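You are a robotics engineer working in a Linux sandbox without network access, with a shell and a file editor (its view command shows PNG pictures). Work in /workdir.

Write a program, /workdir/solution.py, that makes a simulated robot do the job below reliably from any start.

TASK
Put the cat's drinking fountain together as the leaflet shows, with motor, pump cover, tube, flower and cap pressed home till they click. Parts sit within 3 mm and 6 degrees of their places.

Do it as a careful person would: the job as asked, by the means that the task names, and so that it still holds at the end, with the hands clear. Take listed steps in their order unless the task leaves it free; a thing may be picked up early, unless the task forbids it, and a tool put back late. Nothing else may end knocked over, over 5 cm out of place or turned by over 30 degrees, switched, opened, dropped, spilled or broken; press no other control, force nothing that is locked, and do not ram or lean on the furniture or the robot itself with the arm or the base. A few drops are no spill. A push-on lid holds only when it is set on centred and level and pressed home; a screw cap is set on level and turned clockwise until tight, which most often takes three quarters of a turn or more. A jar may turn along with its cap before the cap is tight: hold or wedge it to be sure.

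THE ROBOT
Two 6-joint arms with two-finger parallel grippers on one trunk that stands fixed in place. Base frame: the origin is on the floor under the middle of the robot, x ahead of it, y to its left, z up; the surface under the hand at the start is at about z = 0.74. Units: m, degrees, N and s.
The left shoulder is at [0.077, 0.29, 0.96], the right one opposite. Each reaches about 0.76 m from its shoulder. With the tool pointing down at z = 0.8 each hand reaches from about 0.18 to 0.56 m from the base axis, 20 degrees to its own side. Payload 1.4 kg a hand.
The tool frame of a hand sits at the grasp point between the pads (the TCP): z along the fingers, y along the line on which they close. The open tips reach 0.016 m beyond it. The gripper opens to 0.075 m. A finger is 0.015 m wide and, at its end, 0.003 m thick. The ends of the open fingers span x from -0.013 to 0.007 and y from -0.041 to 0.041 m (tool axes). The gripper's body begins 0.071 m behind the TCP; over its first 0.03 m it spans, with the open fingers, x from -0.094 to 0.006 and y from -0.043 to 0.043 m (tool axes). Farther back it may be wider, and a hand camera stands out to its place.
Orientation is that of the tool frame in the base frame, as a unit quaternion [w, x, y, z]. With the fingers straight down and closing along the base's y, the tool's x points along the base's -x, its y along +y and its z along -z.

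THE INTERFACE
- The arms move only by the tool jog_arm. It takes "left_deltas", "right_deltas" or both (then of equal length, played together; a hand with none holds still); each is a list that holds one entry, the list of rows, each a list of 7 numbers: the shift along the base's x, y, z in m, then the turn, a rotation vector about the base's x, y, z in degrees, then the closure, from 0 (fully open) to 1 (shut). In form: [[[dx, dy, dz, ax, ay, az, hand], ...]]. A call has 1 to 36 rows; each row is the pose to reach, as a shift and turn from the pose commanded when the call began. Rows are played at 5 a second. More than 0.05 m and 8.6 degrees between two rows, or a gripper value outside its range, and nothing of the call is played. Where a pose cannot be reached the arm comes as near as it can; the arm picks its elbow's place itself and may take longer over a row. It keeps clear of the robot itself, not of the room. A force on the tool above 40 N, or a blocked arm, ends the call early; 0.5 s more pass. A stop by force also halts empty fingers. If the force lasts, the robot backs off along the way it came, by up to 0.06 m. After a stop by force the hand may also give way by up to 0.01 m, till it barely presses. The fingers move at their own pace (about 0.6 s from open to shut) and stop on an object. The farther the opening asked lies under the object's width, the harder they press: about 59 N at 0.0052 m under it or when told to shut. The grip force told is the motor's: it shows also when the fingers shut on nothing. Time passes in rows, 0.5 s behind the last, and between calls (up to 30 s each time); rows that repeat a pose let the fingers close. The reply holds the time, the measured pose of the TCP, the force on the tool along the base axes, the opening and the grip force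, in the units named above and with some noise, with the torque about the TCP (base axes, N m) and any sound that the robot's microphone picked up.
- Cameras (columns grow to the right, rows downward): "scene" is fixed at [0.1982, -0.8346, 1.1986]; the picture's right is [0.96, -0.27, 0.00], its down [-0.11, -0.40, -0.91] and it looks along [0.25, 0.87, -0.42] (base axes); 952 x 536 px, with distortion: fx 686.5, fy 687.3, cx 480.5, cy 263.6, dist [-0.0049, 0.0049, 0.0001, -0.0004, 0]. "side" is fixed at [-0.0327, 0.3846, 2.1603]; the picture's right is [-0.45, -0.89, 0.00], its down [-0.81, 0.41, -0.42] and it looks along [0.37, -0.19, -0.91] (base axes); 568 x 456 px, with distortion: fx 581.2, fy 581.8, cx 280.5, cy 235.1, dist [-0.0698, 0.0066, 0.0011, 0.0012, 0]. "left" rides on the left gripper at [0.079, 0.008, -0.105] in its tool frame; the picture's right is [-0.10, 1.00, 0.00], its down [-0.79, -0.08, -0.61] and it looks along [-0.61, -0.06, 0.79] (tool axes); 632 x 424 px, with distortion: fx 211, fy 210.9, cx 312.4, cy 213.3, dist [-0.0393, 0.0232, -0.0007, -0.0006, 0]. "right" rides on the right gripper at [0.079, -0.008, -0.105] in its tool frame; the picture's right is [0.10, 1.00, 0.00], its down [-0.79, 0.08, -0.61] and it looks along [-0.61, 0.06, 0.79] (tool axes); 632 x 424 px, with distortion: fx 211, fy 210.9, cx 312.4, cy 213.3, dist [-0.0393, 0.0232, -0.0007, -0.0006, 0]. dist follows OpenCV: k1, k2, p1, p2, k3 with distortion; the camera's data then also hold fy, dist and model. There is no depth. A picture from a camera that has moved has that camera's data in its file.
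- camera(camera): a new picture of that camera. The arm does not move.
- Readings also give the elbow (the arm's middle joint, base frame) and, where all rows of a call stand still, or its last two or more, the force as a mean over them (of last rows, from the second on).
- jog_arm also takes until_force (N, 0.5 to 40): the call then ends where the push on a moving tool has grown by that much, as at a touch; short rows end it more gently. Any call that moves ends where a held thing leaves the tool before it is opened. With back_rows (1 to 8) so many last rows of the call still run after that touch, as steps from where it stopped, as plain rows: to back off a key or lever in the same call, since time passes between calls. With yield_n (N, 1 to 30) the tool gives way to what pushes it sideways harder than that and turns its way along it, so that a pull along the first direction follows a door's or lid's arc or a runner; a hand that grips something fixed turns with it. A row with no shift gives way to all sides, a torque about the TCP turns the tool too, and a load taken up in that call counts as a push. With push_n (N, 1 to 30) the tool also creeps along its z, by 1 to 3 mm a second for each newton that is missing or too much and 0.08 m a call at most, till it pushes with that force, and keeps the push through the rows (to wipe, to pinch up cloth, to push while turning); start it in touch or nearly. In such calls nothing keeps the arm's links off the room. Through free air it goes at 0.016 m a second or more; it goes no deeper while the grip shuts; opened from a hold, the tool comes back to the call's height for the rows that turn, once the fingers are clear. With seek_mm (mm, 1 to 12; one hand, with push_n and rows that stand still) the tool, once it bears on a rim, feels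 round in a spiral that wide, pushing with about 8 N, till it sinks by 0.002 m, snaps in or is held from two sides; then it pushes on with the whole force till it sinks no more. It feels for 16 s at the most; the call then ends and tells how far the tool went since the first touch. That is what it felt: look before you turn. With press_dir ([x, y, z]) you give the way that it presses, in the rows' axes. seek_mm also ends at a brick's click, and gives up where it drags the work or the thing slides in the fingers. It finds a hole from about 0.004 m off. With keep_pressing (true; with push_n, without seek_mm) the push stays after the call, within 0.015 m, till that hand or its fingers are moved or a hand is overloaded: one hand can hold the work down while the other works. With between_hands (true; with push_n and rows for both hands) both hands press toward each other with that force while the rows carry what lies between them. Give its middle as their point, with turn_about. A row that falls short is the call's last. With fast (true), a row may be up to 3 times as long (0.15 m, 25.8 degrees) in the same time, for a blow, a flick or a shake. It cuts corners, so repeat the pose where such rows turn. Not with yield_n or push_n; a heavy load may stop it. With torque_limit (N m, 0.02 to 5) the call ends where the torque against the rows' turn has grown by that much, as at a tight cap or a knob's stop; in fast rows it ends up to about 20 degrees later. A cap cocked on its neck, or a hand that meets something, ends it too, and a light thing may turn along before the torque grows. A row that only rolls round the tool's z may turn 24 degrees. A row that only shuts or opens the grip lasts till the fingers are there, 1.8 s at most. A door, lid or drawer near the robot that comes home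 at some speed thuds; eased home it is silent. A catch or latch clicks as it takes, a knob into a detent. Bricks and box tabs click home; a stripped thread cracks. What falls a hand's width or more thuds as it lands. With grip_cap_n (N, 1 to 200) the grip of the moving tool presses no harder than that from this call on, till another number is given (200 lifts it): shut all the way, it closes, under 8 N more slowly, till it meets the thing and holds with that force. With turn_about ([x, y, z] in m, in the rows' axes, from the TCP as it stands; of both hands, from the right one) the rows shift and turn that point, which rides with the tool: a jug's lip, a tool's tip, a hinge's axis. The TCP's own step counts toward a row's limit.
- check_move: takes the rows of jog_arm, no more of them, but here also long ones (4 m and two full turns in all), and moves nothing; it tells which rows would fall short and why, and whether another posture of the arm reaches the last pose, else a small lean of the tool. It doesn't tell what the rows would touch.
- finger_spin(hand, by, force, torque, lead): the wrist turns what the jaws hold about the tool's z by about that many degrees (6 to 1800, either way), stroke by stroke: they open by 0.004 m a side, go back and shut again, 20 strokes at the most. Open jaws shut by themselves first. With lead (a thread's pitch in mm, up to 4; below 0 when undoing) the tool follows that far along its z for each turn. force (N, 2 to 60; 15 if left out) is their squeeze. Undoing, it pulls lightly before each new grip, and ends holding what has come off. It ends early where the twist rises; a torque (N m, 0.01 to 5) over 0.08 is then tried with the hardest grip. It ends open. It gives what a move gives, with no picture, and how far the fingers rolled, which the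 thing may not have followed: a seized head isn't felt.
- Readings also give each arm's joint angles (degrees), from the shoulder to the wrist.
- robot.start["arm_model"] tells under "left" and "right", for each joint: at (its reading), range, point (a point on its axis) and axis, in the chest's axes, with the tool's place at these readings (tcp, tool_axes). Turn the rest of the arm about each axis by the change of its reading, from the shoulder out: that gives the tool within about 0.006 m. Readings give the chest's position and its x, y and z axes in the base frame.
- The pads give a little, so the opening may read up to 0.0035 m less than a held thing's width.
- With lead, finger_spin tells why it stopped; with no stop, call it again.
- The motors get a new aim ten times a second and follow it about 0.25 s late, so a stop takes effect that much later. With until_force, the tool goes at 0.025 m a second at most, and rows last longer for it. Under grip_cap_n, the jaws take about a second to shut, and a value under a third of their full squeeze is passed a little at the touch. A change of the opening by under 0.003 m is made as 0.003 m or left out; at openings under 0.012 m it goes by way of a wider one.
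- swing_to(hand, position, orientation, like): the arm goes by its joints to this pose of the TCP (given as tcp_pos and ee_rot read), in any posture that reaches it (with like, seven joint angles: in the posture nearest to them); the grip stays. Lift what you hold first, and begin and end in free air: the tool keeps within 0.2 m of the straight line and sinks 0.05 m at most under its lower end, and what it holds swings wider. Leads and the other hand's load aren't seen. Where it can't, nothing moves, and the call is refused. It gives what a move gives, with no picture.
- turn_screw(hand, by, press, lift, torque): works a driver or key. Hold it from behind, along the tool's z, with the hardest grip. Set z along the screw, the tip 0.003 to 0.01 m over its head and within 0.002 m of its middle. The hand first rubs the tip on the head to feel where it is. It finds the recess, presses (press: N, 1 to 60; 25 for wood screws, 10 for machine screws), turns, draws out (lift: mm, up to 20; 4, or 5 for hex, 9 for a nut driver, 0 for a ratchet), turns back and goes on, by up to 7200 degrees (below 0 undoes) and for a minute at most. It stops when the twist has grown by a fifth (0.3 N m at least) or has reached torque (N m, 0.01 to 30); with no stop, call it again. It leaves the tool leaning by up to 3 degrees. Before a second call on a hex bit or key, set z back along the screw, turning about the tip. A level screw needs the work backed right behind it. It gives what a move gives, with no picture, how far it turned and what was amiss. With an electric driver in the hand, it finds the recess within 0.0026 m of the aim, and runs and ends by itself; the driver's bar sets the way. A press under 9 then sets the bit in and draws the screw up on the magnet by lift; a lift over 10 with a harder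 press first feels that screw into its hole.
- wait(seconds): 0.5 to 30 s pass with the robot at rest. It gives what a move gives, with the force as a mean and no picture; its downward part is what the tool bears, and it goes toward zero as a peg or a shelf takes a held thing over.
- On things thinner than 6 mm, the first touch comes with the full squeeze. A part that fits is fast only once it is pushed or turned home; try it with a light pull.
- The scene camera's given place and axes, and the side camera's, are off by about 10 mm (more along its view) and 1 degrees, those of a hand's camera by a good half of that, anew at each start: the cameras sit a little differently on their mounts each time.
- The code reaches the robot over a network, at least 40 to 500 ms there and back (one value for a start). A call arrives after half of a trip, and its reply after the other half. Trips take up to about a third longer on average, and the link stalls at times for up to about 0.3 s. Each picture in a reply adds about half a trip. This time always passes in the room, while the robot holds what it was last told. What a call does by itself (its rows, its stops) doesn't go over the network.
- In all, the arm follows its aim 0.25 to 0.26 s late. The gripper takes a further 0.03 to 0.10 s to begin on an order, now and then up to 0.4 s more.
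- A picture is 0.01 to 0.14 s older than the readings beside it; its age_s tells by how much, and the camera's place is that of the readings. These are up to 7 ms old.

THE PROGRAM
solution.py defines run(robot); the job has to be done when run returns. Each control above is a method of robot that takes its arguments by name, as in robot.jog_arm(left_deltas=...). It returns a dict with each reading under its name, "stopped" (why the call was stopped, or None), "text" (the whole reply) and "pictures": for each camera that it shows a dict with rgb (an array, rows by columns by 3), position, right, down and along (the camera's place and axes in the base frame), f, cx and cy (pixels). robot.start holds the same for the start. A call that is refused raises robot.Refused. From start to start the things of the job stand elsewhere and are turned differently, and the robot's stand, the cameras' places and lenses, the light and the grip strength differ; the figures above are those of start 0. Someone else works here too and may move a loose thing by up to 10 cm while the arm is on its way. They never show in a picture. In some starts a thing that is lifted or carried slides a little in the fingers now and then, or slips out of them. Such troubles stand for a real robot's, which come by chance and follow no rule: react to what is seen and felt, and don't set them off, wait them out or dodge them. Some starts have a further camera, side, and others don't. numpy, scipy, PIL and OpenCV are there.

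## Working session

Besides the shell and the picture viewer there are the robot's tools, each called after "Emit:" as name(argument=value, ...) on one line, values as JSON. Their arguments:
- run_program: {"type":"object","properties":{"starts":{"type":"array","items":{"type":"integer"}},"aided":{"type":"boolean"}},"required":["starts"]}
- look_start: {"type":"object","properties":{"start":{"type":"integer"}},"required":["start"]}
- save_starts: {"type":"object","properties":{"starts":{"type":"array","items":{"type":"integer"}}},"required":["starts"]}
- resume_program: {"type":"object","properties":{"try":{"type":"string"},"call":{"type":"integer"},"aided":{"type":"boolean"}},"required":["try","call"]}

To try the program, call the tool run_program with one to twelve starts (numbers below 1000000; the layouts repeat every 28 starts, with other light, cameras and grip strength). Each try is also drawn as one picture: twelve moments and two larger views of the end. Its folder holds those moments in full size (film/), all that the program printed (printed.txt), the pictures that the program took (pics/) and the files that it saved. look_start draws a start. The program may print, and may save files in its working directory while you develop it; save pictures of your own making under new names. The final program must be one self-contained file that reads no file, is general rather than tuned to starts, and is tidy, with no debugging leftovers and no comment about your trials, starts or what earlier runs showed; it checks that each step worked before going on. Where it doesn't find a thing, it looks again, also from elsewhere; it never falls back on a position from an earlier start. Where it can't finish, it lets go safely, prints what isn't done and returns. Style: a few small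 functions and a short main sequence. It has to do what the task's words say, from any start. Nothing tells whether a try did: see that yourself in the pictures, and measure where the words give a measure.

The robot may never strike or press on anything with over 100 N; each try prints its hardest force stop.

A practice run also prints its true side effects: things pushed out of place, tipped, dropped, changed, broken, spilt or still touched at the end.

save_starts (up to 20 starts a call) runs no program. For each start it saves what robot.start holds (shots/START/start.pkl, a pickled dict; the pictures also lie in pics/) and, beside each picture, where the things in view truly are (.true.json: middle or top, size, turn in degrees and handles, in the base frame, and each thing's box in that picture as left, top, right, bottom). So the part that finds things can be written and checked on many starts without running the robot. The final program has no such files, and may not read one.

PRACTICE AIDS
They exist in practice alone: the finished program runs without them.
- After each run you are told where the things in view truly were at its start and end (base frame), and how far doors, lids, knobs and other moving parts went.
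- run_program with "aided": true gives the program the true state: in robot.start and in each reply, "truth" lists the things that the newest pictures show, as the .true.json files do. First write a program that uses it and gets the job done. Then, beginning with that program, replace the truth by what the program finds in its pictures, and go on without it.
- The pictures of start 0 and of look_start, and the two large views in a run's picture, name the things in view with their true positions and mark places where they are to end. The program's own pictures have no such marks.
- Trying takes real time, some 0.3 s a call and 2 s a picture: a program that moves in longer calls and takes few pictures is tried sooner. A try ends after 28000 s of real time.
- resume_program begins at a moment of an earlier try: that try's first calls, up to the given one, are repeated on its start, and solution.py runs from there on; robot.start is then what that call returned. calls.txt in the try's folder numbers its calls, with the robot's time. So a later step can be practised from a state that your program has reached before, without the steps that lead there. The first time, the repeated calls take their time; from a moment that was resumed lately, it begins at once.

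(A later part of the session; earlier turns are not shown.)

```bash
cd /workdir; cat src/d_*.py src/e_*.py src/f_*.py src/g_*.py
```

```text
# ---------------------------------------------------------------- finding parts by colour

# Warmth, tint and brightness (logarithms, against the table's wood): from, to.
COLOURS = {
    'wood': ((-.1, .09), (-.035, .035), (-.8, .4)),
    'teal': ((-.7, -.36), (-.18, -.02), (-.9, .5)),
    'blue': ((-1.1, -.46), (.07, .3), (-1.3, .2)),
    'red': ((-.02, .6), (.2, .8), (-1.6, 0)),
    'yellow': ((.1, .8), (-.7, -.18), (-.6, .7)),
    'green': ((-.4, .03), (-.7, -.09), (-1.1, .3)),
    'beige': ((-.23, -.12), (-.03, .02), (-.1, .6)),
    'white': ((-.42, -.22), (0, .09), (.05, 1)),
    'grey': ((-.44, -.27), (.02, .1), (-.42, .22)),
    'pale': ((-.42, -.2), (0, .09), (-.5, 1)),
    'black': ((-.46, -.15), (-.01, .11), (-1.8, -.45))}
CELL = 4.0
GRID = np.stack(np.meshgrid(np.arange(120, 930, CELL), np.arange(-780, 780, CELL), [TABLE], indexing='ij'), -1)[:, :, 0]

Sighting = namedtuple('Sighting', 'thing view quality')


def shades(view):
    """The picture in warmth, tint and brightness against the table's wood."""
    red, green, blue = np.log(cv2.GaussianBlur(view.rgb, (0, 0), .7) + 8).transpose(2, 0, 1)
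    image = np.dstack([(red - blue) / 2, (red + blue) / 2 - green, green])
    points = GRID[::3, 45:-45:3].reshape(-1, 3)
    values = sample(image, view.project(points)[None])[0]
    wood = view.shows(points) & (values[:, 0] > .26) & (values[:, 2] > 3.9)
    return image - np.median(values[wood], 0) if wood.any() else image


def likeness(image, colour):
    excess = [np.maximum(low - channel, channel - high) / soft
              for channel, (low, high), soft in zip(cv2.split(image), COLOURS[colour], (.05, .03, .2))]
    return np.clip(1 - np.maximum.reduce(excess), 0, 1)


def plan_view(view, image, level):
    """The image laid out over the grid at a level, and where it is seen well."""
    points = (GRID + [0, 0, level - TABLE]).astype(np.float32)
    near = norm(points - view.eye, axis=-1) < 580
    pixels = np.zeros(near.shape + (2,), np.float32)
    pixels[near] = view.project(points[near])
    return sample(image, pixels), sample(view.clear, pixels, cv2.INTER_NEAREST)


def bare_wood(view, image):
    values, seen = plan_view(view, image, TABLE)
    return likeness(values, 'wood') * seen


def stencils(kind, pose, level):
    """Averaging masks for a level cut through a resting part: its face, a band round that, the table round it."""
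    count = int((1.42 * kind.radius + kind.height / 2 + 12) / CELL)
    steps = CELL * np.arange(-count, count + 1)
    points = apply(inv(pose), np.stack(np.meshgrid(steps, steps, [level], indexing='ij'), -1)[:, :, 0])
    face = kind.solids[0]
    away = outside(face, points)
    hole = (spread(face, points) < face.inner) & (pose[2, 2] > .6) & (not face.square)
    return [np.float32(mask / mask.sum()) for mask in ((away < 0) & ~hole, (away >= 0) & (away < 4), (away > 4) & (away < 12))]


def candidates(view, image, wood, kind, lying):
    """Poses where the picture has a patch of the part's colour, shape and size on the wood, best first."""
    face, rest = kind.solids[0], resting(kind, lying)
    level = Thing(kind, rest).middle[2] if lying else TABLE + face.high - (6 if kind is ROTOR else 1.5)
    values, seen = plan_view(view, image, level)
    colour, green = (likeness(values, name) * seen for name in (face.colour, 'green'))
    if kind is BASIN:
        colour *= likeness(plan_view(view, image, TABLE + 2)[0], face.colour)
    poses = turn('z', np.arange(0, 180, 12) if lying else np.arange(0, 90, 7.5) if kind.square else [0]) @ rest
    masks = [stencils(kind, pose, level) for pose in poses]
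    scores = np.array([cv2.filter2D(colour, -1, inside - around, borderType=cv2.BORDER_CONSTANT)
                       for inside, _, around in masks])
    best, found = scores.max(0), []
    for i, j in np.argwhere((best > .25) & (best == cv2.dilate(best, np.ones((9, 9))))):
        k = scores[:, i, j].argmax()
        _, band, around = masks[k]
        score = best[i, j] * min(1, (cv2.getRectSubPix(wood, around.shape, (float(j), float(i))) * around).sum() / .4)
        if kind is FILTER:
            score *= min(1, (cv2.getRectSubPix(green, band.shape, (float(j), float(i))) * band).sum() / .25)
        if score > .25:
            found.append((shift(*GRID[i, j, :2]) @ poses[k], score))
    return sorted(found, key=lambda entry: -entry[1])[:1 + len(kind.seats)]


def on_table(thing, doubt, lift=.2, tilt=.1, spin=4):
    """A thing's freedom where it rests on the table."""
    return Body([thing], shift(*thing.middle), (doubt, doubt, lift, tilt, tilt, spin))


def sightings(view, sought):
    """All places where the picture may show the sought parts (kind, lying), each fitted and rated."""
    image, found = shades(view), []
    wood = bare_wood(view, image)
    for kind, lying in sought:
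        for pose, score in candidates(view, image, wood, kind, lying):
            middle = Thing(kind, pose).middle
            for angle in (0, 180) if lying else kind.turns:
                thing = Thing(kind, shift(*middle) @ turn('z', angle) @ shift(*-middle) @ pose)
                body = on_table(thing, 6 if kind.square or lying else 3, 5, 2, 8)
                match = fit(view, [body], [thing], search=False)[thing]
                if match.count > 15:
                    found.append(Sighting(thing, view, score * match.share ** 2))
    return found



# ---------------------------------------------------------------- the arms

UPPER_ARM, FOREARM, ELBOW_BEND, WRIST, HAND = 264.0, 252.2, 13.77, 74.0, (44.0, 0.0, 166.3)
JOINT_RANGES = np.array([(-145, 170), (-85, 115), (ELBOW_BEND + 8, 172), (-85, 85), (5, 175), (-115, 115)])
WIDEST = 75.0
PAD = 11.0      # how far beyond the TCP the fingers take a part
# How far an arm's readings may be off: each joint's (degrees), then the place of its base (mm).
ARM_DOUBT = np.array([.5, .6, 1.5, 2, 1.5, 2.5, 12, 4, 5])


def pose_in(reply, hand):
    pose = shift(*1000 * np.array(reply[hand + '_tcp_pos']))
    pose[:3, :3] = Rotation.from_quat(np.roll(reply[hand + '_ee_rot'], -1)).as_matrix()
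    return pose


class Arm:
    """One arm. Its poses are true ones: what the pictures show of its readings' error is allowed for."""

    def __init__(self, robot, hand):
        self.robot, self.hand, self.side = robot, hand, 1 if hand == 'left' else -1
        self.base = np.array([60.0, 300 * self.side, 960])
        self.reply, self.sent = robot.start, pose_in(robot.start, hand)
        self.error, self.error_spread = np.zeros(9), np.diag(ARM_DOUBT ** 2)
        self.mount, self.mount_share = None, -1
        self.opening, self.parked, self.clicked = WIDEST, False, False
        self.held = self.grip = None        # the thing in its fingers, and that thing's pose in the tool's frame

    def joints(self, poses):
        wrist = apply(poses, -np.array([HAND]))[..., 0, :] - self.base
        swing = angle_of(wrist[..., 1], wrist[..., 0])
        rest = turn('z', -swing) @ poses
        pitch = angle_of(rest[..., 0, 2], rest[..., 2, 2]) % 360
        rest = turn('y', -pitch) @ rest
        out = norm(wrist[..., :2], axis=-1) - 20 - WRIST * np.sin(np.radians(pitch))
        up = wrist[..., 2] - WRIST * np.cos(np.radians(pitch))
        bend = np.arccos(np.clip((out ** 2 + up ** 2 - UPPER_ARM ** 2 - FOREARM ** 2) / (2 * UPPER_ARM * FOREARM), -1, 1))
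        shoulder = angle_of(out, up) - angle_of(FOREARM * np.sin(bend), UPPER_ARM + FOREARM * np.cos(bend))
        elbow = np.degrees(bend) + ELBOW_BEND
        return np.stack([-self.side * swing, shoulder, elbow, pitch - shoulder - elbow,
                         90 - self.side * angle_of(-rest[..., 1, 2], rest[..., 2, 2]),
                         -self.side * angle_of(-rest[..., 0, 1], rest[..., 0, 0])], -1)

    def tool_at(self, joints):
        swing, shoulder, elbow, pitch, sway, roll = np.moveaxis(joints, -1, 0)
        return (shift(*self.base) @ turn('z', -self.side * swing) @ shift(x=20) @ turn('y', shoulder) @ shift(z=UPPER_ARM)
                @ turn('y', elbow - ELBOW_BEND) @ shift(z=FOREARM) @ turn('y', pitch + ELBOW_BEND) @ shift(z=WRIST)
                @ turn('x', self.side * (90 - sway)) @ turn('z', -self.side * roll) @ shift(*HAND))

    def truly(self, reading, error=None):
        error = self.error if error is None else error
        return shifted(self.tool_at(self.joints(reading) + error[:6]), error[6:])

    def joints_for(self, poses):
        """The joint readings at which the tool truly has these poses."""
        return self.joints(shifted(poses, -self.error[6:])) - self.error[:6]

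    def leeway(self, poses):
        """How many degrees the joints stay from their limits, and the elbow from being straight."""
        joints = self.joints_for(poses)
        joints[..., 2] += min(0, self.error[2])
        return np.minimum(joints - JOINT_RANGES[:, 0], JOINT_RANGES[:, 1] - joints).min(-1)

    def distance(self, points):
        return norm((points - self.base - self.error[6:])[..., :2], axis=-1)

    def within_reach(self, poses):
        """The poses, drawn in towards the arm's base where they are too far out."""
        inward = unit((self.base - poses[:, :3, 3]) * [1, 1, 0])
        options = np.array([shifted(poses, by * inward) for by in range(0, 120, 3)])
        return options[(self.leeway(options) > 0).argmax(0), np.arange(len(poses))]

    def error_effect(self, reading):
        """How each of the nine errors shifts and turns the tool."""
        tool = self.truly(reading)
        return np.transpose([step_between(tool, self.truly(reading, self.error + .01 * way)) / .01 for way in np.eye(9)])

    def doubt(self, reading):
        """How far the tool may be from where it is taken to be, along and about its own axes."""
        effect = np.kron(np.eye(2), reading[:3, :3].T) @ self.error_effect(reading)
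        return np.sqrt(np.diag(effect @ self.error_spread @ effect.T)) + np.repeat([1.3, .2], 3)

    def learn(self, reading, seen):
        """Takes in that a picture showed the tool at one pose while it read another."""
        effect = self.error_effect(reading)
        self.error_spread += np.diag([.03] * 3 + [.08] * 3 + [.7] * 3) ** 2
        noise = np.diag([1, 1, 1, .3, .3, .3]) ** 2
        gain = self.error_spread @ effect.T @ inv(effect @ self.error_spread @ effect.T + noise)
        self.error = self.error + gain @ step_between(self.truly(reading), seen)
        self.error[6:] += step_between(self.truly(reading), seen)[:3]
        self.error_spread -= gain @ effect @ self.error_spread

    @property
    def reading(self):
        return pose_in(self.reply, self.hand)

    @property
    def tool(self):
        return self.truly(self.reading)

    @property
    def width(self):
        return 1000 * self.reply[self.hand + '_width']

    @property
    def push(self):
        """With how many newtons the tool presses down."""
        return self.reply.get(self.hand + '_mean force', self.reply[self.hand + '_ft_force'])[2]

    def listen(self, reply):
        self.clicked |= bool(re.search('heard:.*(snap|click)', reply['text']))
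        return reply

    def view(self):
        picture = self.listen(self.robot.camera(camera=self.hand))['pictures'][self.hand]
        if self.mount_share < .9 and self.opening == WIDEST:
            self.mount, self.mount_share = max((self.mount, self.mount_share), true_mount(picture, self.reading, self.width),
                                               key=lambda entry: entry[1])
        view = View(picture, self.tool, self.mount, self.width)
        view.arm, view.reading = self, self.reading
        return view

    def move(self, poses, pace=30.0, rest=2, **options):
        """Moves through the poses with at most pace mm a row, and rests there."""
        rows = [self.sent]
        for pose in poses:
            start, step = rows[-1], step_between(rows[-1], self.tool_at(self.joints_for(pose)))
            count = int(max(norm(step[:3]) / pace, norm(step[3:]) / 7)) + 1
            rows += [stepped(start, step * k / count) for k in range(1, count + 1)]
        rows = rows[1:] + rows[-1:] * rest
        for first in range(0, len(rows), 36):
            part = rows[first:first + 36]
            deltas = [[*(step_between(self.sent, row) / [1000, 1000, 1000, 1, 1, 1]).tolist(), 1 - self.opening / WIDEST]
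                      for row in part]
            self.reply = self.listen(self.robot.jog_arm(**{self.hand + '_deltas': [deltas]}, **options))
            self.sent = self.reading if self.reply['stopped'] or 'out of reach' in self.reply['text'] else part[-1]
            if self.reply['stopped']:
                raise Trouble(f'the {self.hand} arm was stopped')

    def nudge(self, step, pace=10.0):
        self.move([stepped(self.truly(self.sent), np.r_[step, 0, 0, 0][:6])], pace)

    def steer(self, pose, within=1.5):
        """Goes to a pose in free air, and makes up for how far the soft joints fall short."""
        for _ in range(5):
            step = step_between(self.tool, pose)
            if norm(step[:3] * [1, 1, .6]) < within and norm(step[3:]) < 1.2:
                return
            self.nudge(step * [1, 1, 1, .8, .8, .8])
            if self.push > 14:
                raise Trouble(f'the {self.hand} hand met something')

    def set_fingers(self, opening, **options):
        self.opening = float(np.clip(opening, 0, WIDEST))
        self.move([], rest=6, **options)

# ---------------------------------------------------------------- surveying the table

def spot_of(sighting, error):
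    """Where a sighted thing's middle lies in the plane, if the arm's readings have this error."""
    thing, view = sighting.thing, sighting.view
    tool = view.arm.truly(view.reading, error)
    eye, middle = apply(tool @ inv(view.tool), np.array([view.eye, thing.middle]))
    height = Thing(thing.kind, resting(thing.kind, thing.lying)).middle[2]
    return (eye + (middle - eye) * (height - eye[2]) / (middle[2] - eye[2]))[:2]


def agree(one, other, within):
    axis = 2 if one.lying else 0
    turned_alike = one.pose[:3, axis] @ other.pose[:3, axis] > .9 or not (one.lying or one.kind is BASIN)
    return one.kind is other.kind and one.lying == other.lying and turned_alike and norm(one.middle - other.middle) < within


def choose(found, wanted, within=14, taken=()):
    """The wanted kinds' most likely things, each as its best sightings from the different views."""
    groups = []
    for seed in found:
        alike = sorted((other for other in found if agree(seed.thing, other.thing, within)), key=lambda other: other.quality)
        groups.append(sorted({other.view: other for other in alike}.values(), key=lambda other: -other.quality))
    wanted, taken, chosen = list(wanted), list(taken), []
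    for group in sorted(groups, key=lambda group: -sum(sighting.quality ** 2 for sighting in group)):
        thing = group[0].thing
        free = all(norm((thing.middle - other.middle)[:2]) > .9 * (thing.kind.radius + other.kind.radius) for other in taken)
        if thing.kind in wanted and free and sum(sighting.quality ** 2 for sighting in group) > .1:
            wanted.remove(thing.kind)
            taken.append(thing)
            chosen.append(group)
    return chosen


def calibrate(arms, views):
    """Finds the arms' errors roughly, as those that put each part in one place from all views."""
    marks = (SLEEVE, FLOAT, CARTRIDGE, CAP, FLOWER, MOTOR, COVER, HOLDER, DISH)
    found = [sighting for view in views for sighting in sightings(view, [(kind, False) for kind in marks])]
    groups = choose([sighting for sighting in found if sighting.quality > .3], marks, within=70)

    def misfit(values):
        errors = dict(zip(arms, values.reshape(2, 9) * ARM_DOUBT))
        spots = [np.array([spot_of(sighting, errors[sighting.view.arm]) for sighting in group]) for group in groups]
        drift = [step_between(view.reading, view.arm.truly(view.reading, errors[view.arm]))[:3] for view in views]
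        return np.concatenate([(spot - spot.mean(0)).ravel() / 2.5 for spot in spots] + [values, np.ravel(drift) / 12])

    values = least_squares(misfit, np.zeros(18), loss='soft_l1', max_nfev=12).x
    for arm, error in zip(arms, values.reshape(2, 9) * ARM_DOUBT):
        arm.error, arm.error_spread = error, np.diag(ARM_DOUBT / 3) ** 2


def settled(sighting):
    """The pose of a sighted thing, put exactly to rest on the table."""
    thing = sighting.thing
    axis = thing.pose[:3, 2 if thing.lying else 0]
    spot = spot_of(sighting, sighting.view.arm.error)
    return shift(*spot) @ turn('z', angle_of(axis[1], axis[0])) @ resting(thing.kind, thing.lying)


# ---------------------------------------------------------------- keeping clear

FINE = CELL / 2
BENCH_EDGE, BENCH_HEIGHT = 160, 130
FINGER_BACK = np.r_[FINGER_INNER, [(-60, 2, -34), (-80, 2, -46), (-96, 2, -54)]]


def along_line(corners, spacing):
    corners = np.array(corners, float)
    return np.concatenate([np.linspace(a, b, int(norm(b - a) / spacing) + 1, endpoint=False)
                           for a, b in zip(corners, corners[1:])] + [corners[-1:]])


def lattice(xs, ys, zs):
    return np.stack(np.meshgrid(xs, ys, zs), -1).reshape(-1, 3)


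@cache
def hand_points(opening):
    """Points all over the gripper, its camera and the camera's line of sight (tool axes)."""
    finger = np.concatenate([along_line(line, 9) for line in (FINGER_OUTER, FINGER_BACK, FINGER_BACK + [0, 4, 0],
                                                              [(6, 0, 10), (6, 0, -66)])])
    palm = lattice(np.linspace(-94, 6, 7), np.linspace(-43, 43, 6), [-70])
    wrist = np.r_[lattice([-78, -10], [-30, 30], [-110, -160, -200, -240]), lattice([-140, -110], [-35, 0, 35], [-135, -195])]
    camera = unit(lattice([-1, 0, 1], [-1, 0, 1], [0, 1])) * [22, 30, 22] + [88, 0, -120]
    lines = [along_line([(-10, 0, -113), (70, 0, -113)], 12), along_line([(16, 0, -35), (79, 0, -105)], 9)]
    return np.concatenate(both_fingers(finger, opening) + [palm, wrist, camera] + lines)


@cache
def skin_points(kind, spacing):
    """Points all over a part's outside."""
    pieces = []
    for solid in kind.solids:
        across, up = (np.linspace(low, high, int((high - low) / spacing) + 2)
                      for low, high in ((-solid.outer, solid.outer), (solid.low, solid.high)))
        points = lattice(across, across, up)
        out = spread(solid._replace(x=0, y=0), points)
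        points[:, :2] *= (np.clip(out, solid.inner, solid.outer) / (out + 1e-9))[:, None]
        skin = (out > solid.outer - spacing) | (out >= solid.inner - spacing) & np.isin(points[:, 2], up[[0, -1]])
        pieces.append(points[skin] + [solid.x, solid.y, 0])
    return np.concatenate(pieces)


def cells_of(points):
    index = np.floor((points[..., :2] - GRID[0, 0, :2]) / FINE + 1).astype(int)
    return np.clip(index[..., 0], 0, 2 * len(GRID) - 1), np.clip(index[..., 1], 0, 2 * len(GRID[0]) - 1)


def disc(radius):
    return cv2.getStructuringElement(cv2.MORPH_ELLIPSE, (2 * round(radius / FINE) + 1,) * 2)


def height_map(things):
    heights = np.zeros((2 * len(GRID), 2 * len(GRID[0])), np.float32)
    for thing in things:
        points = apply(thing.pose, skin_points(thing.kind, 1.4))
        np.maximum.at(heights, cells_of(points), np.float32(points[:, 2] - TABLE))
    return heights


def table_map(views, things):
    """Where the table is: the bare wood that the views show, and the things that stand on it."""
    wood = np.max([bare_wood(view, shades(view)) for view in views], 0)
    wood = np.kron(cv2.blur(wood, (3, 3)), np.ones((2, 2))) > .6
    table = cv2.morphologyEx(np.uint8(wood | (cv2.dilate(height_map(things), disc(8)) > 0)), cv2.MORPH_CLOSE, disc(22))
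    patches, _ = ndimage.label(ndimage.binary_fill_holes(cv2.morphologyEx(table, cv2.MORPH_OPEN, disc(14))))
    return patches == np.bincount(patches[patches > 0], minlength=2).argmax()


def room_map(table):
    """The heights of what may stand round the table: all behind and beside it is taken for a wall."""
    before = np.cumsum(table[::-1], 0)[::-1] > 0
    heights = np.float32(np.clip(8 * (FINE * ndimage.distance_transform_edt(~before) - 6), 0, 600))
    bench = int((BENCH_EDGE - GRID[0, 0, 0]) / FINE)
    heights[:bench] = np.maximum(heights[:bench], BENCH_HEIGHT)
    return heights


class Ground:
    """The heights over the table of what a hand has to keep clear of."""

    def __init__(self, things, room):
        heights, self.room = height_map(things), room
        self.grown = cache(lambda margin: cv2.dilate(heights, disc(margin)))

    def crowding(self, points):
        """A cost for each set of points: the higher, the nearer they come to something."""
        cells, above = cells_of(points), points[..., 2] - TABLE
        limits = ((self.grown(2), 1, 25), (self.grown(6), 2, 1), (self.grown(12), 3, .3), (self.room, -9, 2))
        return sum(weight * np.sqrt((heights[cells] + spare > above).sum(-1)) for heights, spare, weight in limits)

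    def lift(self, points):
        """How far each set of points has to rise to pass well over everything."""
        needed = np.maximum(self.grown(24)[cells_of(points)] + 20, 55)
        return np.maximum((needed + TABLE - points[..., 2]).max(-1), 0)
```

```bash
cd /workdir; cat src/h_*.py src/i_*.py 
```

```text
# ---------------------------------------------------------------- what is known of the workplace

class Workplace:
    """The arms, the table and the parts on it, kept up to date with each picture."""

    def __init__(self, robot):
        self.arms = [Arm(robot, 'left'), Arm(robot, 'right')]
        self.fountain = []          # the basin, then the parts that sit in it
        self.loose = []
        self.seen = []              # the things that the last picture showed where they are taken to be
        self.table = height_map([]) > 0
        self.room = height_map([])

    @property
    def things(self):
        return self.fountain + self.loose

    @property
    def basin(self):
        return self.fountain[0]

    def ground(self, without=None):
        return Ground([thing for thing in self.things if thing is not without], self.room)

    def look(self, arm):
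        view = arm.view()
        if arm.held:
            self.match_held(view)
        self.match(view)
        if arm.held:
            arm.held.pose = arm.tool @ arm.grip
        return view

    def match_held(self, view):
        """Finds how the held part lies in the fingers."""
        arm, thing = view.arm, view.arm.held
        frame, closing = view.tool @ shift(z=PAD), view.tool[:3, 1]
        axis = unit(np.cross(np.cross(closing, (view.tool @ arm.grip)[:3, 2]), closing))
        frame[:3, :3] = np.c_[np.cross(closing, axis), closing, axis]
        best = -1, None
        for doubt in ((1.4, .5, 1.4, .7, 2, 2), (4, 1, 4, 2, 8, 6)):
            thing.pose = view.tool @ arm.grip
            share = fit(view, [Body([thing], frame, doubt)], self.things)[thing].share
            if share > best[0] + .05:
                best = share, thing.pose
            if share > .7:
                break
        arm.held_share, thing.pose = best
        arm.grip = inv(view.tool) @ thing.pose

    def match(self, view):
        """Finds where the tool is among the things, and looks for those that are not in their places."""
        groups = [self.fountain] + [[thing] for thing in self.loose
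                                    if thing is not view.arm.held and norm(thing.middle - view.eye) < 450]
        tool, poses, doubt = view.tool, [thing.pose for thing in self.things], view.arm.doubt(view.reading)
        groups, missed, self.seen = [group for group in groups if group], [], []
        while groups:
            matches = fit(view, [on_table(group[0], 2.5, spin=1.5)._replace(things=group) for group in groups], self.things, doubt)
            counts = [sum(matches[thing].count for thing in group) for group in groups]
            shares = [sum(np.prod(matches[thing]) for thing in group) / max(count, 1) for group, count in zip(groups, counts)]
            self.shares = {group[0]: (count, share) for group, count, share in zip(groups, counts, shares)}
            poor = [count > 0 and share < .45 for count, share in zip(counts, shares)]
            if not any(poor):
                self.seen = [thing for group, count in zip(groups, counts) if count >= 12 for thing in group]
                view.arm.learn(view.reading, view.tool)
                break
            missed += [group for group, count, bad in zip(groups, counts, poor) if bad and count >= 20]
            groups = [group for group, bad in zip(groups, poor) if not bad]
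            view.tool = tool
            for thing, pose in zip(self.things, poses):
                thing.pose = pose
        for group in missed:
            self.follow(view, group)

    def follow(self, view, group):
        """Looks for a thing that someone may have moved."""
        thing = group[0]
        found = [sighting for sighting in sightings(view, [(thing.kind, thing.lying)])
                 if sighting.quality > .45 and norm(sighting.thing.middle - thing.middle) < 130]
        for best, *_ in choose(found, [thing.kind], taken=[other for other in self.things if other not in group]):
            motion = settled(best) @ inv(thing.pose)
            for member in group:
                member.pose = motion @ member.pose

    def missing(self):
        kinds = [BASIN] + STEPS
        for thing in self.things:
            kinds.remove(thing.kind)
        return kinds

    def take_in(self, found):
        """Adds the missing things that the sightings show."""
        for best, *_ in choose(found, self.missing(), taken=self.things):
            (self.fountain if best.thing.kind is BASIN else self.loose).append(Thing(best.thing.kind, settled(best)))


# ---------------------------------------------------------------- planning

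HOP = 3.0       # the cost of setting a part down on the way and gripping it anew
TAKE, LEAVE = 16, 10    # how much wider than a part the fingers open to take it, and to leave it in its seat


def grasp_at(kind, lean):
    """The tool's pose in a part's frame when it holds the part with this lean."""
    tip = 5 * np.cos(np.radians(lean)) + 6 * abs(np.sin(np.radians(lean)))
    return shift(z=kind.grip + tip) @ pointing(0, lean) @ shift(z=-PAD)


def grasps_for(thing):
    kind = thing.kind
    leans = range(-120, 121, 5) if thing.lying else range(0 if kind.square else -50, 51, 5)
    return np.array([turn('z', spin) @ grasp_at(kind, lean) for lean in leans for spin in range(0, 90 if kind.square else 1, 15)])


def spins_for(kind):
    """The turns about its axis that leave a part as it is."""
    return turn('z', np.arange(0, 360, 90 if kind.square else 15))


def strain(arm, tools, ground, opening, rise, seat=False):
    """How awkward the tool's poses are to come down to from rise mm higher; endless where they cannot be had."""
    cost = np.full(len(tools), np.inf)
    leeway = np.minimum(arm.leeway(tools), arm.leeway(raised(tools, rise)))
    fine = leeway > 0
    tools = tools[fine]
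    lean, wrist = angle_of(-tools[:, 2, 0], -tools[:, 2, 2]), arm.joints_for(tools)[:, 4:] - [90, 0]
    cost[fine] = (ground.crowding(apply(np.float32(tools), np.float32(hand_points(min(opening, WIDEST)))))
                  + ((lean - 8) / (14 if seat else 45)) ** 2 + ((wrist / [60, 140]) ** 2).sum(1)
                  + 2 * np.maximum(1 - leeway[fine] / 25, 0) ** 2)
    return np.where(cost < 25, cost, np.inf)


def strain_at(arm, kind, places, grasps, ground, seat=False):
    """The same for each place, each grasp of a part there and each spin, if the fingers point down and close level."""
    holds = spins_for(kind) @ grasps[:, None]
    upward = np.einsum('pi,gsij->jpgs', places[:, 2, :3], holds[..., :3, 1:3])
    place, grasp, spin = fine = np.nonzero((abs(upward[0]) < .15) & (upward[1] < -.55))
    opening, rise = (LEAVE, max(kind.mouth + 12, 85) - kind.home) if seat else (TAKE, 20)
    cost = np.full(upward.shape[1:], np.inf)
    cost[fine] = strain(arm, raised(places[place] @ holds[grasp, spin], kind.drop * seat), ground, kind.width + opening, rise, seat)
    return cost


def free_places(work, thing, ground, barred=False):
    """Poses in which a part can rest on the table, clear of its edge and of all else."""
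    kind = thing.kind
    free = (cv2.erode(np.uint8(work.table), disc(16)) > 0) & (ground.grown(12) == 0) & ~np.asarray(barred)
    spots = GRID[::7, ::7].reshape(-1, 3) * [1, 1, 0]
    spots = spots[free[cells_of(spots)] & (np.min([arm.distance(spots) for arm in work.arms], 0) < 580)]
    rests = list(turn('z', np.arange(0, 90 if kind.square else 1, 15)) @ resting(kind))
    if thing.lying:
        rests += list(turn('z', np.arange(0, 360, 30)) @ resting(kind, True))
    skin, found = skin_points(kind, 10), []
    for rest in rests:
        places = shifted(np.tile(rest, (len(spots), 1, 1)), spots)
        places = places[free[cells_of(apply(places, skin))].all(-1)]
        places = places[np.argsort(norm(places[:, :3, 3] - (work.basin.middle + thing.middle) / 2, axis=1))]
        found.append(places[:100 if kind.square else 200] if rest[2, 2] > .6 else places[:120:4])
    return np.concatenate(found)


def free_seats(work, kind):
    """The seats for a part that are still empty, in the basin's frame."""
    seats = [shift(x, y, kind.home) for x, y in kind.seats]
    taken = [(inv(work.basin.pose) @ thing.pose)[:3, 3] for thing in work.fountain if thing.kind is kind]
    return np.array([seat for seat in seats if all(norm(seat[:3, 3] - spot) > 10 for spot in taken)])


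Move = namedtuple('Move', 'arm grasp place is_seat')


def next_move(work, thing, barred=None):
    """The first move on the easiest way for a part to its seat, or else out of a barred area.

    The way may lead over places on the table where the part is gripped anew or by the other hand.
    """
    kind, ground, grasps = thing.kind, work.ground(thing), grasps_for(thing)

    def costs(places, seat=False):
        return np.stack([strain_at(arm, kind, places, grasps, ground, seat) for arm in work.arms], 1)

    here = costs(thing.pose[None])[0]
    if barred is None:
        goals = free_seats(work, kind)
        at_goals = costs(work.basin.pose @ goals, True).min(-1)
    else:
        goals = free_places(work, thing, ground, barred)
        at_goals = costs(goals).min(-1)
        at_goals += at_goals.min((1, 2), keepdims=True, initial=np.inf)
    onward = direct = at_goals.min(0, initial=np.inf)
    if (here.min(-1) + direct).min() >= here.min() + direct.min() + HOP:
        stops = free_places(work, thing, ground)
        at_stops = costs(stops).min(-1)
        for _ in range(2):
            via = at_stops + (at_stops + onward).min((1, 2), keepdims=True, initial=np.inf) + HOP
            onward = np.minimum(direct, via.min(0, initial=np.inf))
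    total = here + onward[..., None]
    if np.isinf(total.min()):
        return None
    hand, grasp, spin = np.unravel_index(total.argmin(), total.shape)
    arrives = direct[hand, grasp] <= onward[hand, grasp]
    place = goals[at_goals[:, hand, grasp].argmin()] if arrives else stops[via[:, hand, grasp].argmin()]
    return Move(work.arms[hand], spins_for(kind)[spin] @ grasps[grasp], place, arrives and barred is None)


def spun_to_suit(work, arm, places, seat=False):
    """Which of the places suits the part as it lies in the fingers, and turned how."""
    kind = arm.held.kind
    cost = strain_at(arm, kind, places, inv(arm.grip)[None], work.ground(arm.held), seat)[:, 0]
    if np.isinf(cost.min(initial=np.inf)):
        raise Trouble(f'the {kind.name} lies badly in the fingers')
    place, spin = np.unravel_index(cost.argmin(), cost.shape)
    return places[place] @ spins_for(kind)[spin]


def swept(basin, by):
    """The part of the table that the basin passes over when it is shifted, with a margin."""
    corners = apply(basin.pose, lattice([-94, 94], [-94, 94], [0]))
    return outline_mask(height_map([]).shape, [np.c_[cells_of(np.r_[corners, corners + by])[::-1]]]) > 0


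def in_the_way(work, area):
    return [thing for thing in work.loose if area[cells_of(apply(thing.pose, skin_points(thing.kind, 10)))].any()]


def hindrance(work, basin):
    """How much a fountain in this place is in the way of taking the farthest parts."""
    ground = Ground([basin, Thing(TUBE, raised(basin.pose, TUBE.home))], work.room)
    far = [thing for thing in work.loose if min(arm.distance(thing.middle) for arm in work.arms) > 530 and not thing.lying]
    return sum(min(10, *(strain_at(arm, thing.kind, thing.pose[None], grasps_for(thing), ground).min() for arm in work.arms))
               for thing in far)


def basin_shift(work):
    """The shift of the basin that brings it well within reach and disturbs the fewest parts."""
    def effort(by):
        left, right = (arm.distance(work.basin.middle + by) for arm in work.arms)
        reach = (.12 * max(min(left, right) - 510, 0) + np.interp(left, (510, 545, 590), (0, 1.5, 7))
                 + np.interp(right, (530, 570, 610), (0, 1.5, 6)))
        if not by.any():
            return reach
        if not work.table[cells_of(apply(shifted(work.basin.pose, by), lattice([-88, 88], [-88, 88], [0])))].all():
            return np.inf
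        return reach + 1.5 + norm(by) / 70 + sum(1 + 5 * thing.kind.square for thing in in_the_way(work, swept(work.basin, by)))

    shifts = lattice(np.arange(-150, 1, 10.0), np.arange(-120, 121, 20.0), [0])
    options = sorted(((effort(by), by) for by in shifts), key=lambda option: option[0])[:60]
    return min(options, key=lambda option: option[0] + hindrance(work, Thing(BASIN, shifted(work.basin.pose, option[1]))))[1]


def wall_grasp(work, by):
    """The arm and the grasp of the basin's wall with which it is best shifted."""
    grasps = np.array([turn('z', wall) @ shift(along, side * 77.6) @ grasp_at(BASIN, lean) for wall in range(0, 360, 90)
                       for side in (-1, 1) for along in range(-45, 46, 15) for lean in range(0, 41, 5)])
    tools, ground = work.basin.pose @ grasps, work.ground(work.basin)
    cost = np.array([strain(arm, tools, ground, 30, 35) + strain(arm, shifted(tools, by), ground, 30, 35) for arm in work.arms])
    if np.isinf(cost.min()):
        raise Trouble('the basin is out of reach')
    hand, grasp = np.unravel_index(cost.argmin(), cost.shape)
    return work.arms[hand], grasps[grasp]
```

```bash
cd /workdir; cat src/j_*.py src/k_*.py dev/lab.py dev/wrap.py dev/ed.py dev/replay.py dev/show.py; cat solution.py
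```

```text
# ---------------------------------------------------------------- moving about

# Poses from which a hand looks at the table: bearing outward, distance from the arm's base, height, lean.
PARKING = (25, 270, 970, 0)
FIRST_TOUR = [PARKING, (-5, 310, 950, 5), (-35, 340, 950, 5), (-30, 490, 970, 22), (-3, 490, 970, 22), (22, 470, 970, 22)]
SECOND_TOUR = [(10, 520, 930, 25), (-15, 520, 930, 25), (-40, 500, 950, 22), (-22, 400, 940, 10), (10, 400, 920, 10),
               (15, 230, 930, -5), (-40, 250, 930, -5)]


def lookout(arm, bearing, distance, height, lean):
    return shift(*arm.base[:2]) @ turn('z', arm.side * bearing) @ shift(distance, 0, height) @ pointing(0, lean)


def travel(work, arm, goal):
    """Rises clear of everything and goes to above the goal, swinging where the arm is drawn in."""
    ends = np.array([arm.tool, goal])
    joints = arm.joints_for(arm.within_reach(ends))
    far = arm.distance(ends[:, :3, 3]).argmax()
    via = np.r_[joints[far, 0], joints[1 - far, 1:4], joints[far, 4:]]
    joints = along_line(np.array([joints[0], via, joints[1]]) * [2, 1.5, 1, 1, 1, 1], 7) / [2, 1.5, 1, 1, 1, 1]
    way = shifted(arm.tool_at(joints + arm.error[:6]), arm.error[6:])
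    ground, points = work.ground(arm.held), hand_points(WIDEST)
    if arm.held:
        points = np.r_[points, apply(arm.grip, skin_points(arm.held.kind, 10))]
    for _ in range(2):
        heights = way[:, 2, 3] + ground.lift(apply(way, points))
        way[:, 2, 3] = np.minimum(np.maximum.accumulate(heights), np.maximum.accumulate(heights[::-1])[::-1])
        way = arm.within_reach(way)
    arm.parked = False
    arm.move([way[0], way[0], *way])


def park(work, arm):
    if not arm.parked:
        travel(work, arm, lookout(arm, *PARKING))
        arm.parked = True


def go(work, arm, goal):
    """Goes to above the goal, with the other arm out of the way."""
    park(work, work.arms[arm is work.arms[0]])
    travel(work, arm, goal)


def tour(work, lookouts):
    """Yields a view from each of the lookouts of both arms."""
    for arm in work.arms:
        for spot in lookouts:
            go(work, arm, lookout(arm, *spot))
            yield arm.view()


def sought(work):
    return [(kind, kind is TUBE) for kind in dict.fromkeys(work.missing())]


def survey(work):
    """Finds the table and the parts on it."""
    views = list(tour(work, FIRST_TOUR))
    calibrate(work.arms, views)
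    for view in views:
        view.tool = view.arm.truly(view.reading)
    work.take_in([sighting for view in views for sighting in sightings(view, sought(work))])
    for view in views:
        view.tool = view.arm.truly(view.reading)
        work.match(view)
    work.table = table_map(views, work.things)
    work.room = room_map(work.table)
    search(work)


def search(work):
    """Looks from other places for the parts that are missing."""
    found, views = [], tour(work, SECOND_TOUR + FIRST_TOUR)
    while work.missing() and (view := next(views, None)):
        work.match(view)
        found += sightings(view, sought(work))
        work.take_in(found)


# ---------------------------------------------------------------- taking and leaving parts

def close_in(work, arm, thing, grasp, opening):
    """Brings the open fingers round a thing, looking on the way down."""
    start = thing.middle
    go(work, arm, raised(thing.pose @ grasp, 30))
    arm.set_fingers(opening)
    work.look(arm)
    for gap, within in ((25, 2.5), (0, 1)):
        if norm(thing.middle - start) > 15:
            raise Moved(f'the {thing.kind.name} has been moved')
        arm.steer(arm.within_reach(raised(thing.pose @ grasp, gap)[None])[0], within)
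        work.look(arm)
        if gap and thing not in work.seen:
            raise Lost(f'the {thing.kind.name} is not where it was')
    arm.steer(thing.pose @ grasp, 1.2)


def pick(work, arm, thing, grasp):
    kind = thing.kind
    close_in(work, arm, thing, grasp, kind.width + TAKE)
    grip = inv(arm.tool) @ thing.pose
    arm.set_fingers(0, grip_cap_n=60 if kind.clicks else 45 if kind.square else 25)
    if abs(arm.width - kind.width + 1.5) > 4:
        raise Trouble(f'the fingers did not close on the {kind.name}')
    arm.held, arm.grip = thing, shifted(grip, [0, -apply(grip, np.array([0, 0, kind.grip + 7]))[1], 0])
    arm.move(arm.within_reach(raised(arm.tool, 20)[None]), 8)
    look_holding(work, arm)


def look_holding(work, arm):
    """Looks, and makes sure that the part is still in the fingers."""
    if arm.width < arm.held.kind.width - 6:
        raise Trouble(f'the {arm.held.kind.name} slipped out')
    return work.look(arm)


def release(work, arm, opening):
    """Lets go of the part and draws the fingers up off it."""
    arm.set_fingers(opening)
    thing, arm.held = arm.held, None
    arm.move(arm.within_reach(raised(arm.tool, thing.kind.height - thing.kind.grip + 12)[None]), 8)


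def put_down(work, arm, places):
    """Stands the held part on the best of the places on the table."""
    thing, place = arm.held, spun_to_suit(work, arm, places)
    go(work, arm, raised(place, 25) @ inv(arm.grip))
    for gap in (25, 6):
        look_holding(work, arm)
        arm.steer(raised(place, gap) @ inv(arm.grip), 2)
    look_holding(work, arm)
    arm.steer(raised(place, 3) @ inv(arm.grip))
    sink(arm, place[2, 3], 3)
    thing.pose = shifted(place, ((arm.tool @ arm.grip)[:3, 3] - place[:3, 3]) * [1, 1, 0])
    unload(arm)
    release(work, arm, thing.kind.width + TAKE)
    work.look(arm)


def foot_height(arm):
    return (arm.tool @ arm.grip)[2, 3]


def sink(arm, level, force):
    """Lowers the held part till it bears on something; near the level with this force. Tells how far above it is then."""
    free = min(arm.push, 2)
    while (gap := foot_height(arm) - level) > -2 - force / 5 and not (arm.clicked and gap < 4):
        if arm.push - free > (force if gap < 4 else 9):
            break
        arm.nudge([0, 0, -np.clip(gap / 2, 2.5, 7)], 3)
    return gap


def unload(arm):
    """Takes the push off the hand."""
    for _ in range(3):
        if arm.push < 4:
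            break
        arm.nudge([0, 0, arm.push / 2.2], 4)


def line_up(work, arm, seat):
    """Holds the part just over its seat's mouth."""
    kind = arm.held.kind

    def over(gap):
        return work.basin.pose @ raised(seat, kind.mouth - kind.home + gap) @ inv(arm.grip)

    go(work, arm, over(15))
    for gap, within in ((max(15, 82 - kind.mouth), 2.5), (12, 1.2), (4, .7), (3, .6), (3, .6), (3, .6)):
        look_holding(work, arm)
        if gap == 3 and norm(step_between(arm.tool, over(gap))[:2]) < .6:
            break
        arm.steer(arm.within_reach(over(gap)[None])[0], within)


def insert(work, arm, seat):
    """Lowers the held part into its seat, presses it home and lets go."""
    thing, kind = arm.held, arm.held.kind
    seat = inv(work.basin.pose) @ spun_to_suit(work, arm, work.basin.pose @ seat[None], True)
    arm.clicked = False
    for _ in range(4):
        line_up(work, arm, seat)
        gap = sink(arm, TABLE + kind.home + kind.drop, 34 if kind.clicks else 8)
        unload(arm)
        if arm.clicked if kind.clicks else gap < 2:
            break
    else:
        raise Trouble(f'the {kind.name} does not go home')
    thing.pose = work.basin.pose @ seat
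    work.loose.remove(thing)
    work.fountain.append(thing)
    release(work, arm, kind.width + LEAVE)
    work.look(arm)


# ---------------------------------------------------------------- the job

def carry(work, thing, barred=None):
    """Makes the next move with a part on its way to its seat, or out of a barred area."""
    move = next_move(work, thing, barred)
    if move is None:
        raise Trouble(f'the {thing.kind.name} is out of reach')
    try:
        pick(work, move.arm, thing, move.grasp)
    except Lost:
        work.loose.remove(thing)
        raise
    if move.is_seat:
        insert(work, move.arm, move.place)
    else:
        put_down(work, move.arm, move.place[None])


def slide_basin(work, by):
    arm, grasp = wall_grasp(work, by)
    close_in(work, arm, work.basin, grasp, 30)
    arm.set_fingers(0, grip_cap_n=40)
    start = arm.tool
    arm.nudge(by, 8)
    work.basin.pose = shifted(work.basin.pose, (arm.tool - start)[:3, 3] * [1, 1, 0])
    arm.set_fingers(24)
    arm.nudge([0, 0, 35])
    work.look(arm)


def set_basin(work):
    """Slides the basin to where the hands reach well into it, moving parts aside first."""
    by = basin_shift(work)
    if by.any():
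        area = swept(work.basin, by)
        for _ in range(12):
            things = in_the_way(work, area)
            if not things:
                break
            carry(work, things[0], cv2.dilate(np.uint8(area), disc(14)) > 0)
        slide_basin(work, by)


def fit_part(work, kind):
    """Brings one part of this kind into its seat."""
    count = len(work.fountain)
    for _ in range(8):
        things = [thing for thing in work.loose if thing.kind is kind]
        if not things:
            raise Trouble(f'the {kind.name} is nowhere to be seen')
        try:
            carry(work, things[0])
        except Moved:
            continue
        if len(work.fountain) > count:
            return


def run(robot):
    work = Workplace(robot)
    survey(work)
    set_basin(work)
    for kind in STEPS:
        fit_part(work, kind)
    for arm in work.arms:
        park(work, arm)
# offline helpers
import sys,glob,pickle,types,os
os.environ.setdefault('OMP_NUM_THREADS','1');os.environ.setdefault('OPENBLAS_NUM_THREADS','1')
import numpy as np,cv2
np.set_printoptions(precision=1,suppress=True,linewidth=200)
def build():
    src=''.join(open(f).read() for f in sorted(glob.glob('/workdir/src/[a-z]_*.py')))
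    open('/workdir/dev/fountain.py','w').write(src);return src
build()
import fountain as F
from fountain import *
from sheet import sheet
NAMES={'fountain basin':BASIN,'pump motor':MOTOR,'pump rotor':ROTOR,'pump cover':COVER,'pump sleeve':SLEEVE,'riser tube':TUBE,'mineral cartridge':CARTRIDGE,'level float':FLOAT,'filter holder':HOLDER,'carbon filter':FILTER,'drinking dish':DISH,'flower spout':FLOWER,'bubbler cap':CAP}
def reading(o,h):
    q=o[h+'_ee_rot'];T=shift(*1000*np.array(o[h+'_tcp_pos']));T[:3,:3]=Rotation.from_quat(q,scalar_first=True).as_matrix();return T
def true_things(truth):
    out=[]
    for t in truth:
        k=NAMES.get(t['name'])
        if k is None: continue
        c=1000*np.array(t['centre'])
        if t['tilt']>45: P=shift(*c)@turn('z',t['yaw'])@turn('y',t['tilt'])@shift(0,0,-k.height/2)
        else: P=shift(c[0],c[1],1000*t['foot_top_z'][0])@turn('z',t['yaw'])
        out.append(Thing(k,P))
    return out
def shots(name):
    """(hand, picture, reading, opening, truth, tag, reply)"""
    L=pickle.load(open('/workdir/dev/'+name+'.pkl','rb'));out=[]
    for e in L:
        o=e['o']
        if 'left_tcp_pos' in o:last=o
        for c,d in o['pictures'].items():
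            if c in('left','right'): out.append(types.SimpleNamespace(hand=c,pic=d,tool=reading(last,c),w=1000*last[c+'_width'],truth=o.get('truth'),tag=e['tag'],o=last,call=e['name']))
    return out
def err(A,B):
    D=inv(A)@B;return np.r_[D[:3,3],Rotation.from_matrix(D[:3,:3]).as_rotvec(degrees=True)]
def draw(view,things,box=None,sc=1.0,gain=1.3,scene=None,text=None):
    x0,y0,x1,y1=box or (0,0,view.rgb.shape[1],view.rgb.shape[0])
    im=cv2.warpAffine(view.rgb[...,::-1].astype(np.uint8),np.array([[sc,0,-sc*x0],[0,sc,-sc*y0]],float),(int((x1-x0)*sc),int((y1-y0)*sc)),flags=cv2.INTER_CUBIC)
    im=(255*(im/255.)**(1/gain)).astype(np.uint8)
    for t in things:
        e=visible_edges(view,t,things if scene is None else scene)
        if len(e.side)==0: continue
        uv=view.project(apply(t.pose,e.points));off,sure=view.find_edges(uv,e.normals,e.side,1.5)
        for u,g in zip(uv,(sure>.5)&(abs(off)<.8)): cv2.circle(im,tuple(np.round((u-[x0,y0])*sc*16).astype(int)),12 if sc<2 else 18,(0,255,0) if g else (0,0,255),-1,cv2.LINE_AA,4)
    if text: cv2.putText(im,text,(4,16),0,.5,(0,255,255),1,cv2.LINE_AA)
    return im
# development wrapper: logs every call for offline replay, and prints errors against the truth
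import os,sys,pickle,time,zlib,traceback,functools
os.environ.setdefault('OMP_NUM_THREADS','1');os.environ.setdefault('OPENBLAS_NUM_THREADS','1')
import numpy as np,cv2
cv2.setNumThreads(1)
np.set_printoptions(precision=1,suppress=True,linewidth=200)
NAMES={'fountain basin':'basin','pump motor':'motor','pump rotor':'rotor','pump cover':'pump cover','pump sleeve':'sleeve','riser tube':'tube','mineral cartridge':'cartridge','level float':'float','filter holder':'filter holder','carbon filter':'filter','drinking dish':'dish','flower spout':'flower','bubbler cap':'cap'}
class End(BaseException): pass
def read(path):
    with open(path,'rb') as f:
        while True:
            try: yield pickle.load(f)
            except EOFError: return
class Proxy:
    def __init__(s,robot,replay=None,upto=None,out='log.pkl'):
        s.r=robot;s.n=0;s.upto=upto;s.old=read(replay) if replay else None
        s.f=open(out,'wb') if out else None;s.truth=[];s.Refused=robot.Refused if robot else RuntimeError
        s.start=next(s.old)[2] if replay else robot.start;s.rec('start',{},s.start)
    def rec(s,name,kw,o):
        if s.f: pickle.dump((name,kw,o),s.f);s.f.flush()
        s.o=o
        if o.get('truth'): s.truth=o['truth']
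    def __getattr__(s,name):
        def call(**kw):
            s.n+=1
            if s.old and (s.upto is None or s.n<=s.upto):
                e=next(s.old,None)
                if e is None or e[0]!=name: raise End('replay ends at %d: %s'%(s.n,e and e[0]))
                o=e[2]
            elif s.r is None: raise End('upto')
            else: o=getattr(s.r,name)(**kw)
            s.rec(name,kw,o);return o
        return call
def instrument(F,P,out):
    def say(*a): print('#%d'%P.n,*a,file=out,flush=True)
    def true(t):
        c=[u for u in P.truth if NAMES.get(u['name'])==t.kind.name]
        return min(c,key=lambda u:np.linalg.norm(1000*np.array(u['centre'])-t.middle)) if c else None
    def terr(t):
        u=true(t);return 1000*np.array(u['centre'])-t.middle if u else np.full(3,np.nan)
    S={}
    def heldinfo(arm):
        w=S.get('w');t=arm.held
        if not(t and w and w.fountain):return ''
        u,b=true(t),true(w.basin)
        if not(u and b):return ''
        est=F.Thing(t.kind,arm.tool@arm.grip)
        d=(1000*(np.array(u['centre'])-b['centre'])-(est.middle-w.basin.middle))
        return 'relerr %s foot %.1f/%.0f tilt %.1f/%d'%(d,est.pose[2,3]-740,1000*u['foot_top_z'][0]-740,np.degrees(np.arccos(min(1,est.pose[2,2]))),u['tilt'])
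    mv=F.Arm.move
    def move(arm,*a,**k):
        try: return mv(arm,*a,**k)
        finally:
            ex=[l[:150] for l in arm.reply['text'].split('\n') if not l.startswith(('left_','right_','chest','time_s','stops so','left joints','right joints'))]
            say('   jog',arm.hand[0],sys._getframe(2 if sys._getframe(1).f_code.co_name=='nudge' else 1).f_code.co_name,arm.tool[:3,3],'lag',F.step_between(arm.sent,arm.reading)[:3],'F %.1f w %.1f'%(arm.push,arm.width),heldinfo(arm),*ex)
    F.Arm.move=move
    mt=F.Workplace.match
    def match(w,view):
        S['w']=w;S['view']=view;t0=view.tool;mt(w,view);a=view.arm
        say('  look',a.hand[0],'corr',F.step_between(t0,view.tool),'held %.2f'%a.held_share if a.held else '',heldinfo(a),' '.join('%s %d/%.0f'%(t.kind.name[-6:][:4],c,100*s) for t,(c,s) in getattr(w,'shares',{}).items() if c>0 and (s<.7 or t.kind is F.BASIN)))
    F.Workplace.match=match
    fo=F.Workplace.follow
    def follow(w,view,group,*a):
        p=group[0].middle;r=fo(w,view,group,*a);say('  follow',group[0].kind.name,p,'->',group[0].middle,'true off',terr(group[0]));return r
    F.Workplace.follow=follow
    def traced(name,after=None):
        fn=getattr(F,name,None)
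        if fn is None:return
        def short(a):
            if isinstance(a,F.Thing):return '%s%s'%(a.kind.name,a.middle)
            if isinstance(a,F.Kind):return a.name
            if isinstance(a,F.Arm):return a.hand
            if isinstance(a,np.ndarray):return str(a) if a.size<7 else str(a.reshape(-1,4,4)[0,:3,3]) if a.shape[-2:]==(4,4) else ''
            return '' if isinstance(a,F.Workplace) else str(a)[:60]
        def g(*a,**k):
            say(name.upper(),*map(short,a))
            try:r=fn(*a,**k)
            except F.Trouble as e:
                if not hasattr(e,'said'):e.said=1;say('TROUBLE',type(e).__name__,e)
                raise
            if after:after(r,*a)
            return r
        setattr(F,name,g)
    def aft_survey(r,w,*a):say(' map',len(w.things),[k.name for k in w.missing()],' '.join('%s%s'%(t.kind.name[-6:],terr(t)[:2].round()) for t in w.things),[a.error for a in w.arms])
    def aft_move(m,w,t,*a):
        if m:
            T=t.pose@m.grasp;say(' plan',m.arm.hand,'lean %.0f r %.0f'%(F.angle_of(-m.grasp[2,0],-m.grasp[2,2]),np.linalg.norm((T[:3,3]-m.arm.base)[:2])),'joints',m.arm.joints_for(T).round(),'to',m.place[:3,3],m.is_seat)
        else: say(' no plan')
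    def aft_insert(r,w,*a):
        t=w.fountain[-1];u=true(t);say(' seated',t.kind.name,'off',terr(t)-terr(w.basin),u and (u['foot_top_z'],u['tilt'],u['yaw']),true(w.basin) and true(w.basin)['yaw'])
    traced('survey',aft_survey);traced('next_move',aft_move);traced('insert',aft_insert)
    for n in('search','pick','put_down','slide_basin','line_up','sink','release','recover','drag','press_on','rescue','check_seated'):traced(n)
    return S
def main(robot,replay=None,upto=None):
    import fountain as F
    P=Proxy(robot,replay,upto);out=open('trace.txt','w');instrument(F,P,out);t=time.time()
    try: F.run(P)
    except Exception: traceback.print_exc(file=out);print(traceback.format_exc().split('\n')[-2])
    out.flush();print('calls',P.n,'real %.0f cpu %.0f'%(time.time()-t,time.process_time()))
def sub(f,a,b,all=False):
    f='/workdir/src/'+[n for n in __import__('os').listdir('/workdir/src') if n.startswith(f+'_')][0]
    s=open(f).read();assert a in s,(f,a);assert all or s.count(a)==1,(f,a,s.count(a));open(f,'w').write(s.replace(a,b))
def put(f,start,end,new):
    """replaces from the line starting with start up to (not including) end"""
    f='/workdir/src/'+[n for n in __import__('os').listdir('/workdir/src') if n.startswith(f+'_')][0]
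    s=open(f).read();i=s.index(start);j=s.index(end,i+1) if end else len(s);open(f,'w').write(s[:i]+new+s[j:])
from lab import *
import wrap,io
def replay(run,upto=None,out=None):
    """re-runs the program on a logged try; returns (workplace, last view, proxy)"""
    P=wrap.Proxy(None,'/workdir/runs/%s/log.pkl'%run,upto,None);S=wrap.instrument(F,P,out or io.StringIO())
    try: F.run(P)
    except wrap.End as e: print(e)
    except Trouble as e: print('Trouble',e)
    return S.get('w'),S.get('view'),P
# usage: show.py run n1,n2,.. [scale] [box]   overlays of the program's estimate after these looks
from replay import *
run=sys.argv[1];ns=list(map(int,sys.argv[2].split(',')));sc=float(sys.argv[3]) if len(sys.argv)>3 else 2.5
box=tuple(map(int,sys.argv[4].split(','))) if len(sys.argv)>4 else (170,130,460,424)
P=wrap.Proxy(None,'/workdir/runs/%s/log.pkl'%run,max(ns),None);S=wrap.instrument(F,P,io.StringIO());ims=[]
mt=F.Workplace.match
def match(w,view):
    mt(w,view)
    if P.n in ns:
        a=view.arm
        if a.held:a.held.pose=view.tool@a.grip
        ims.append(draw(view,w.things,box,sc,1.5,text=str(P.n)))
F.Workplace.match=match
try:F.run(P)
except (wrap.End,Trouble) as e:print(e)
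sheet(ims,'../v/a.png',min(len(ims),max(1,int(1950/ims[0].shape[1]))))
import sys
sys.path.insert(0,'/workdir/dev')
import wrap
def run(robot): wrap.main(robot)
```

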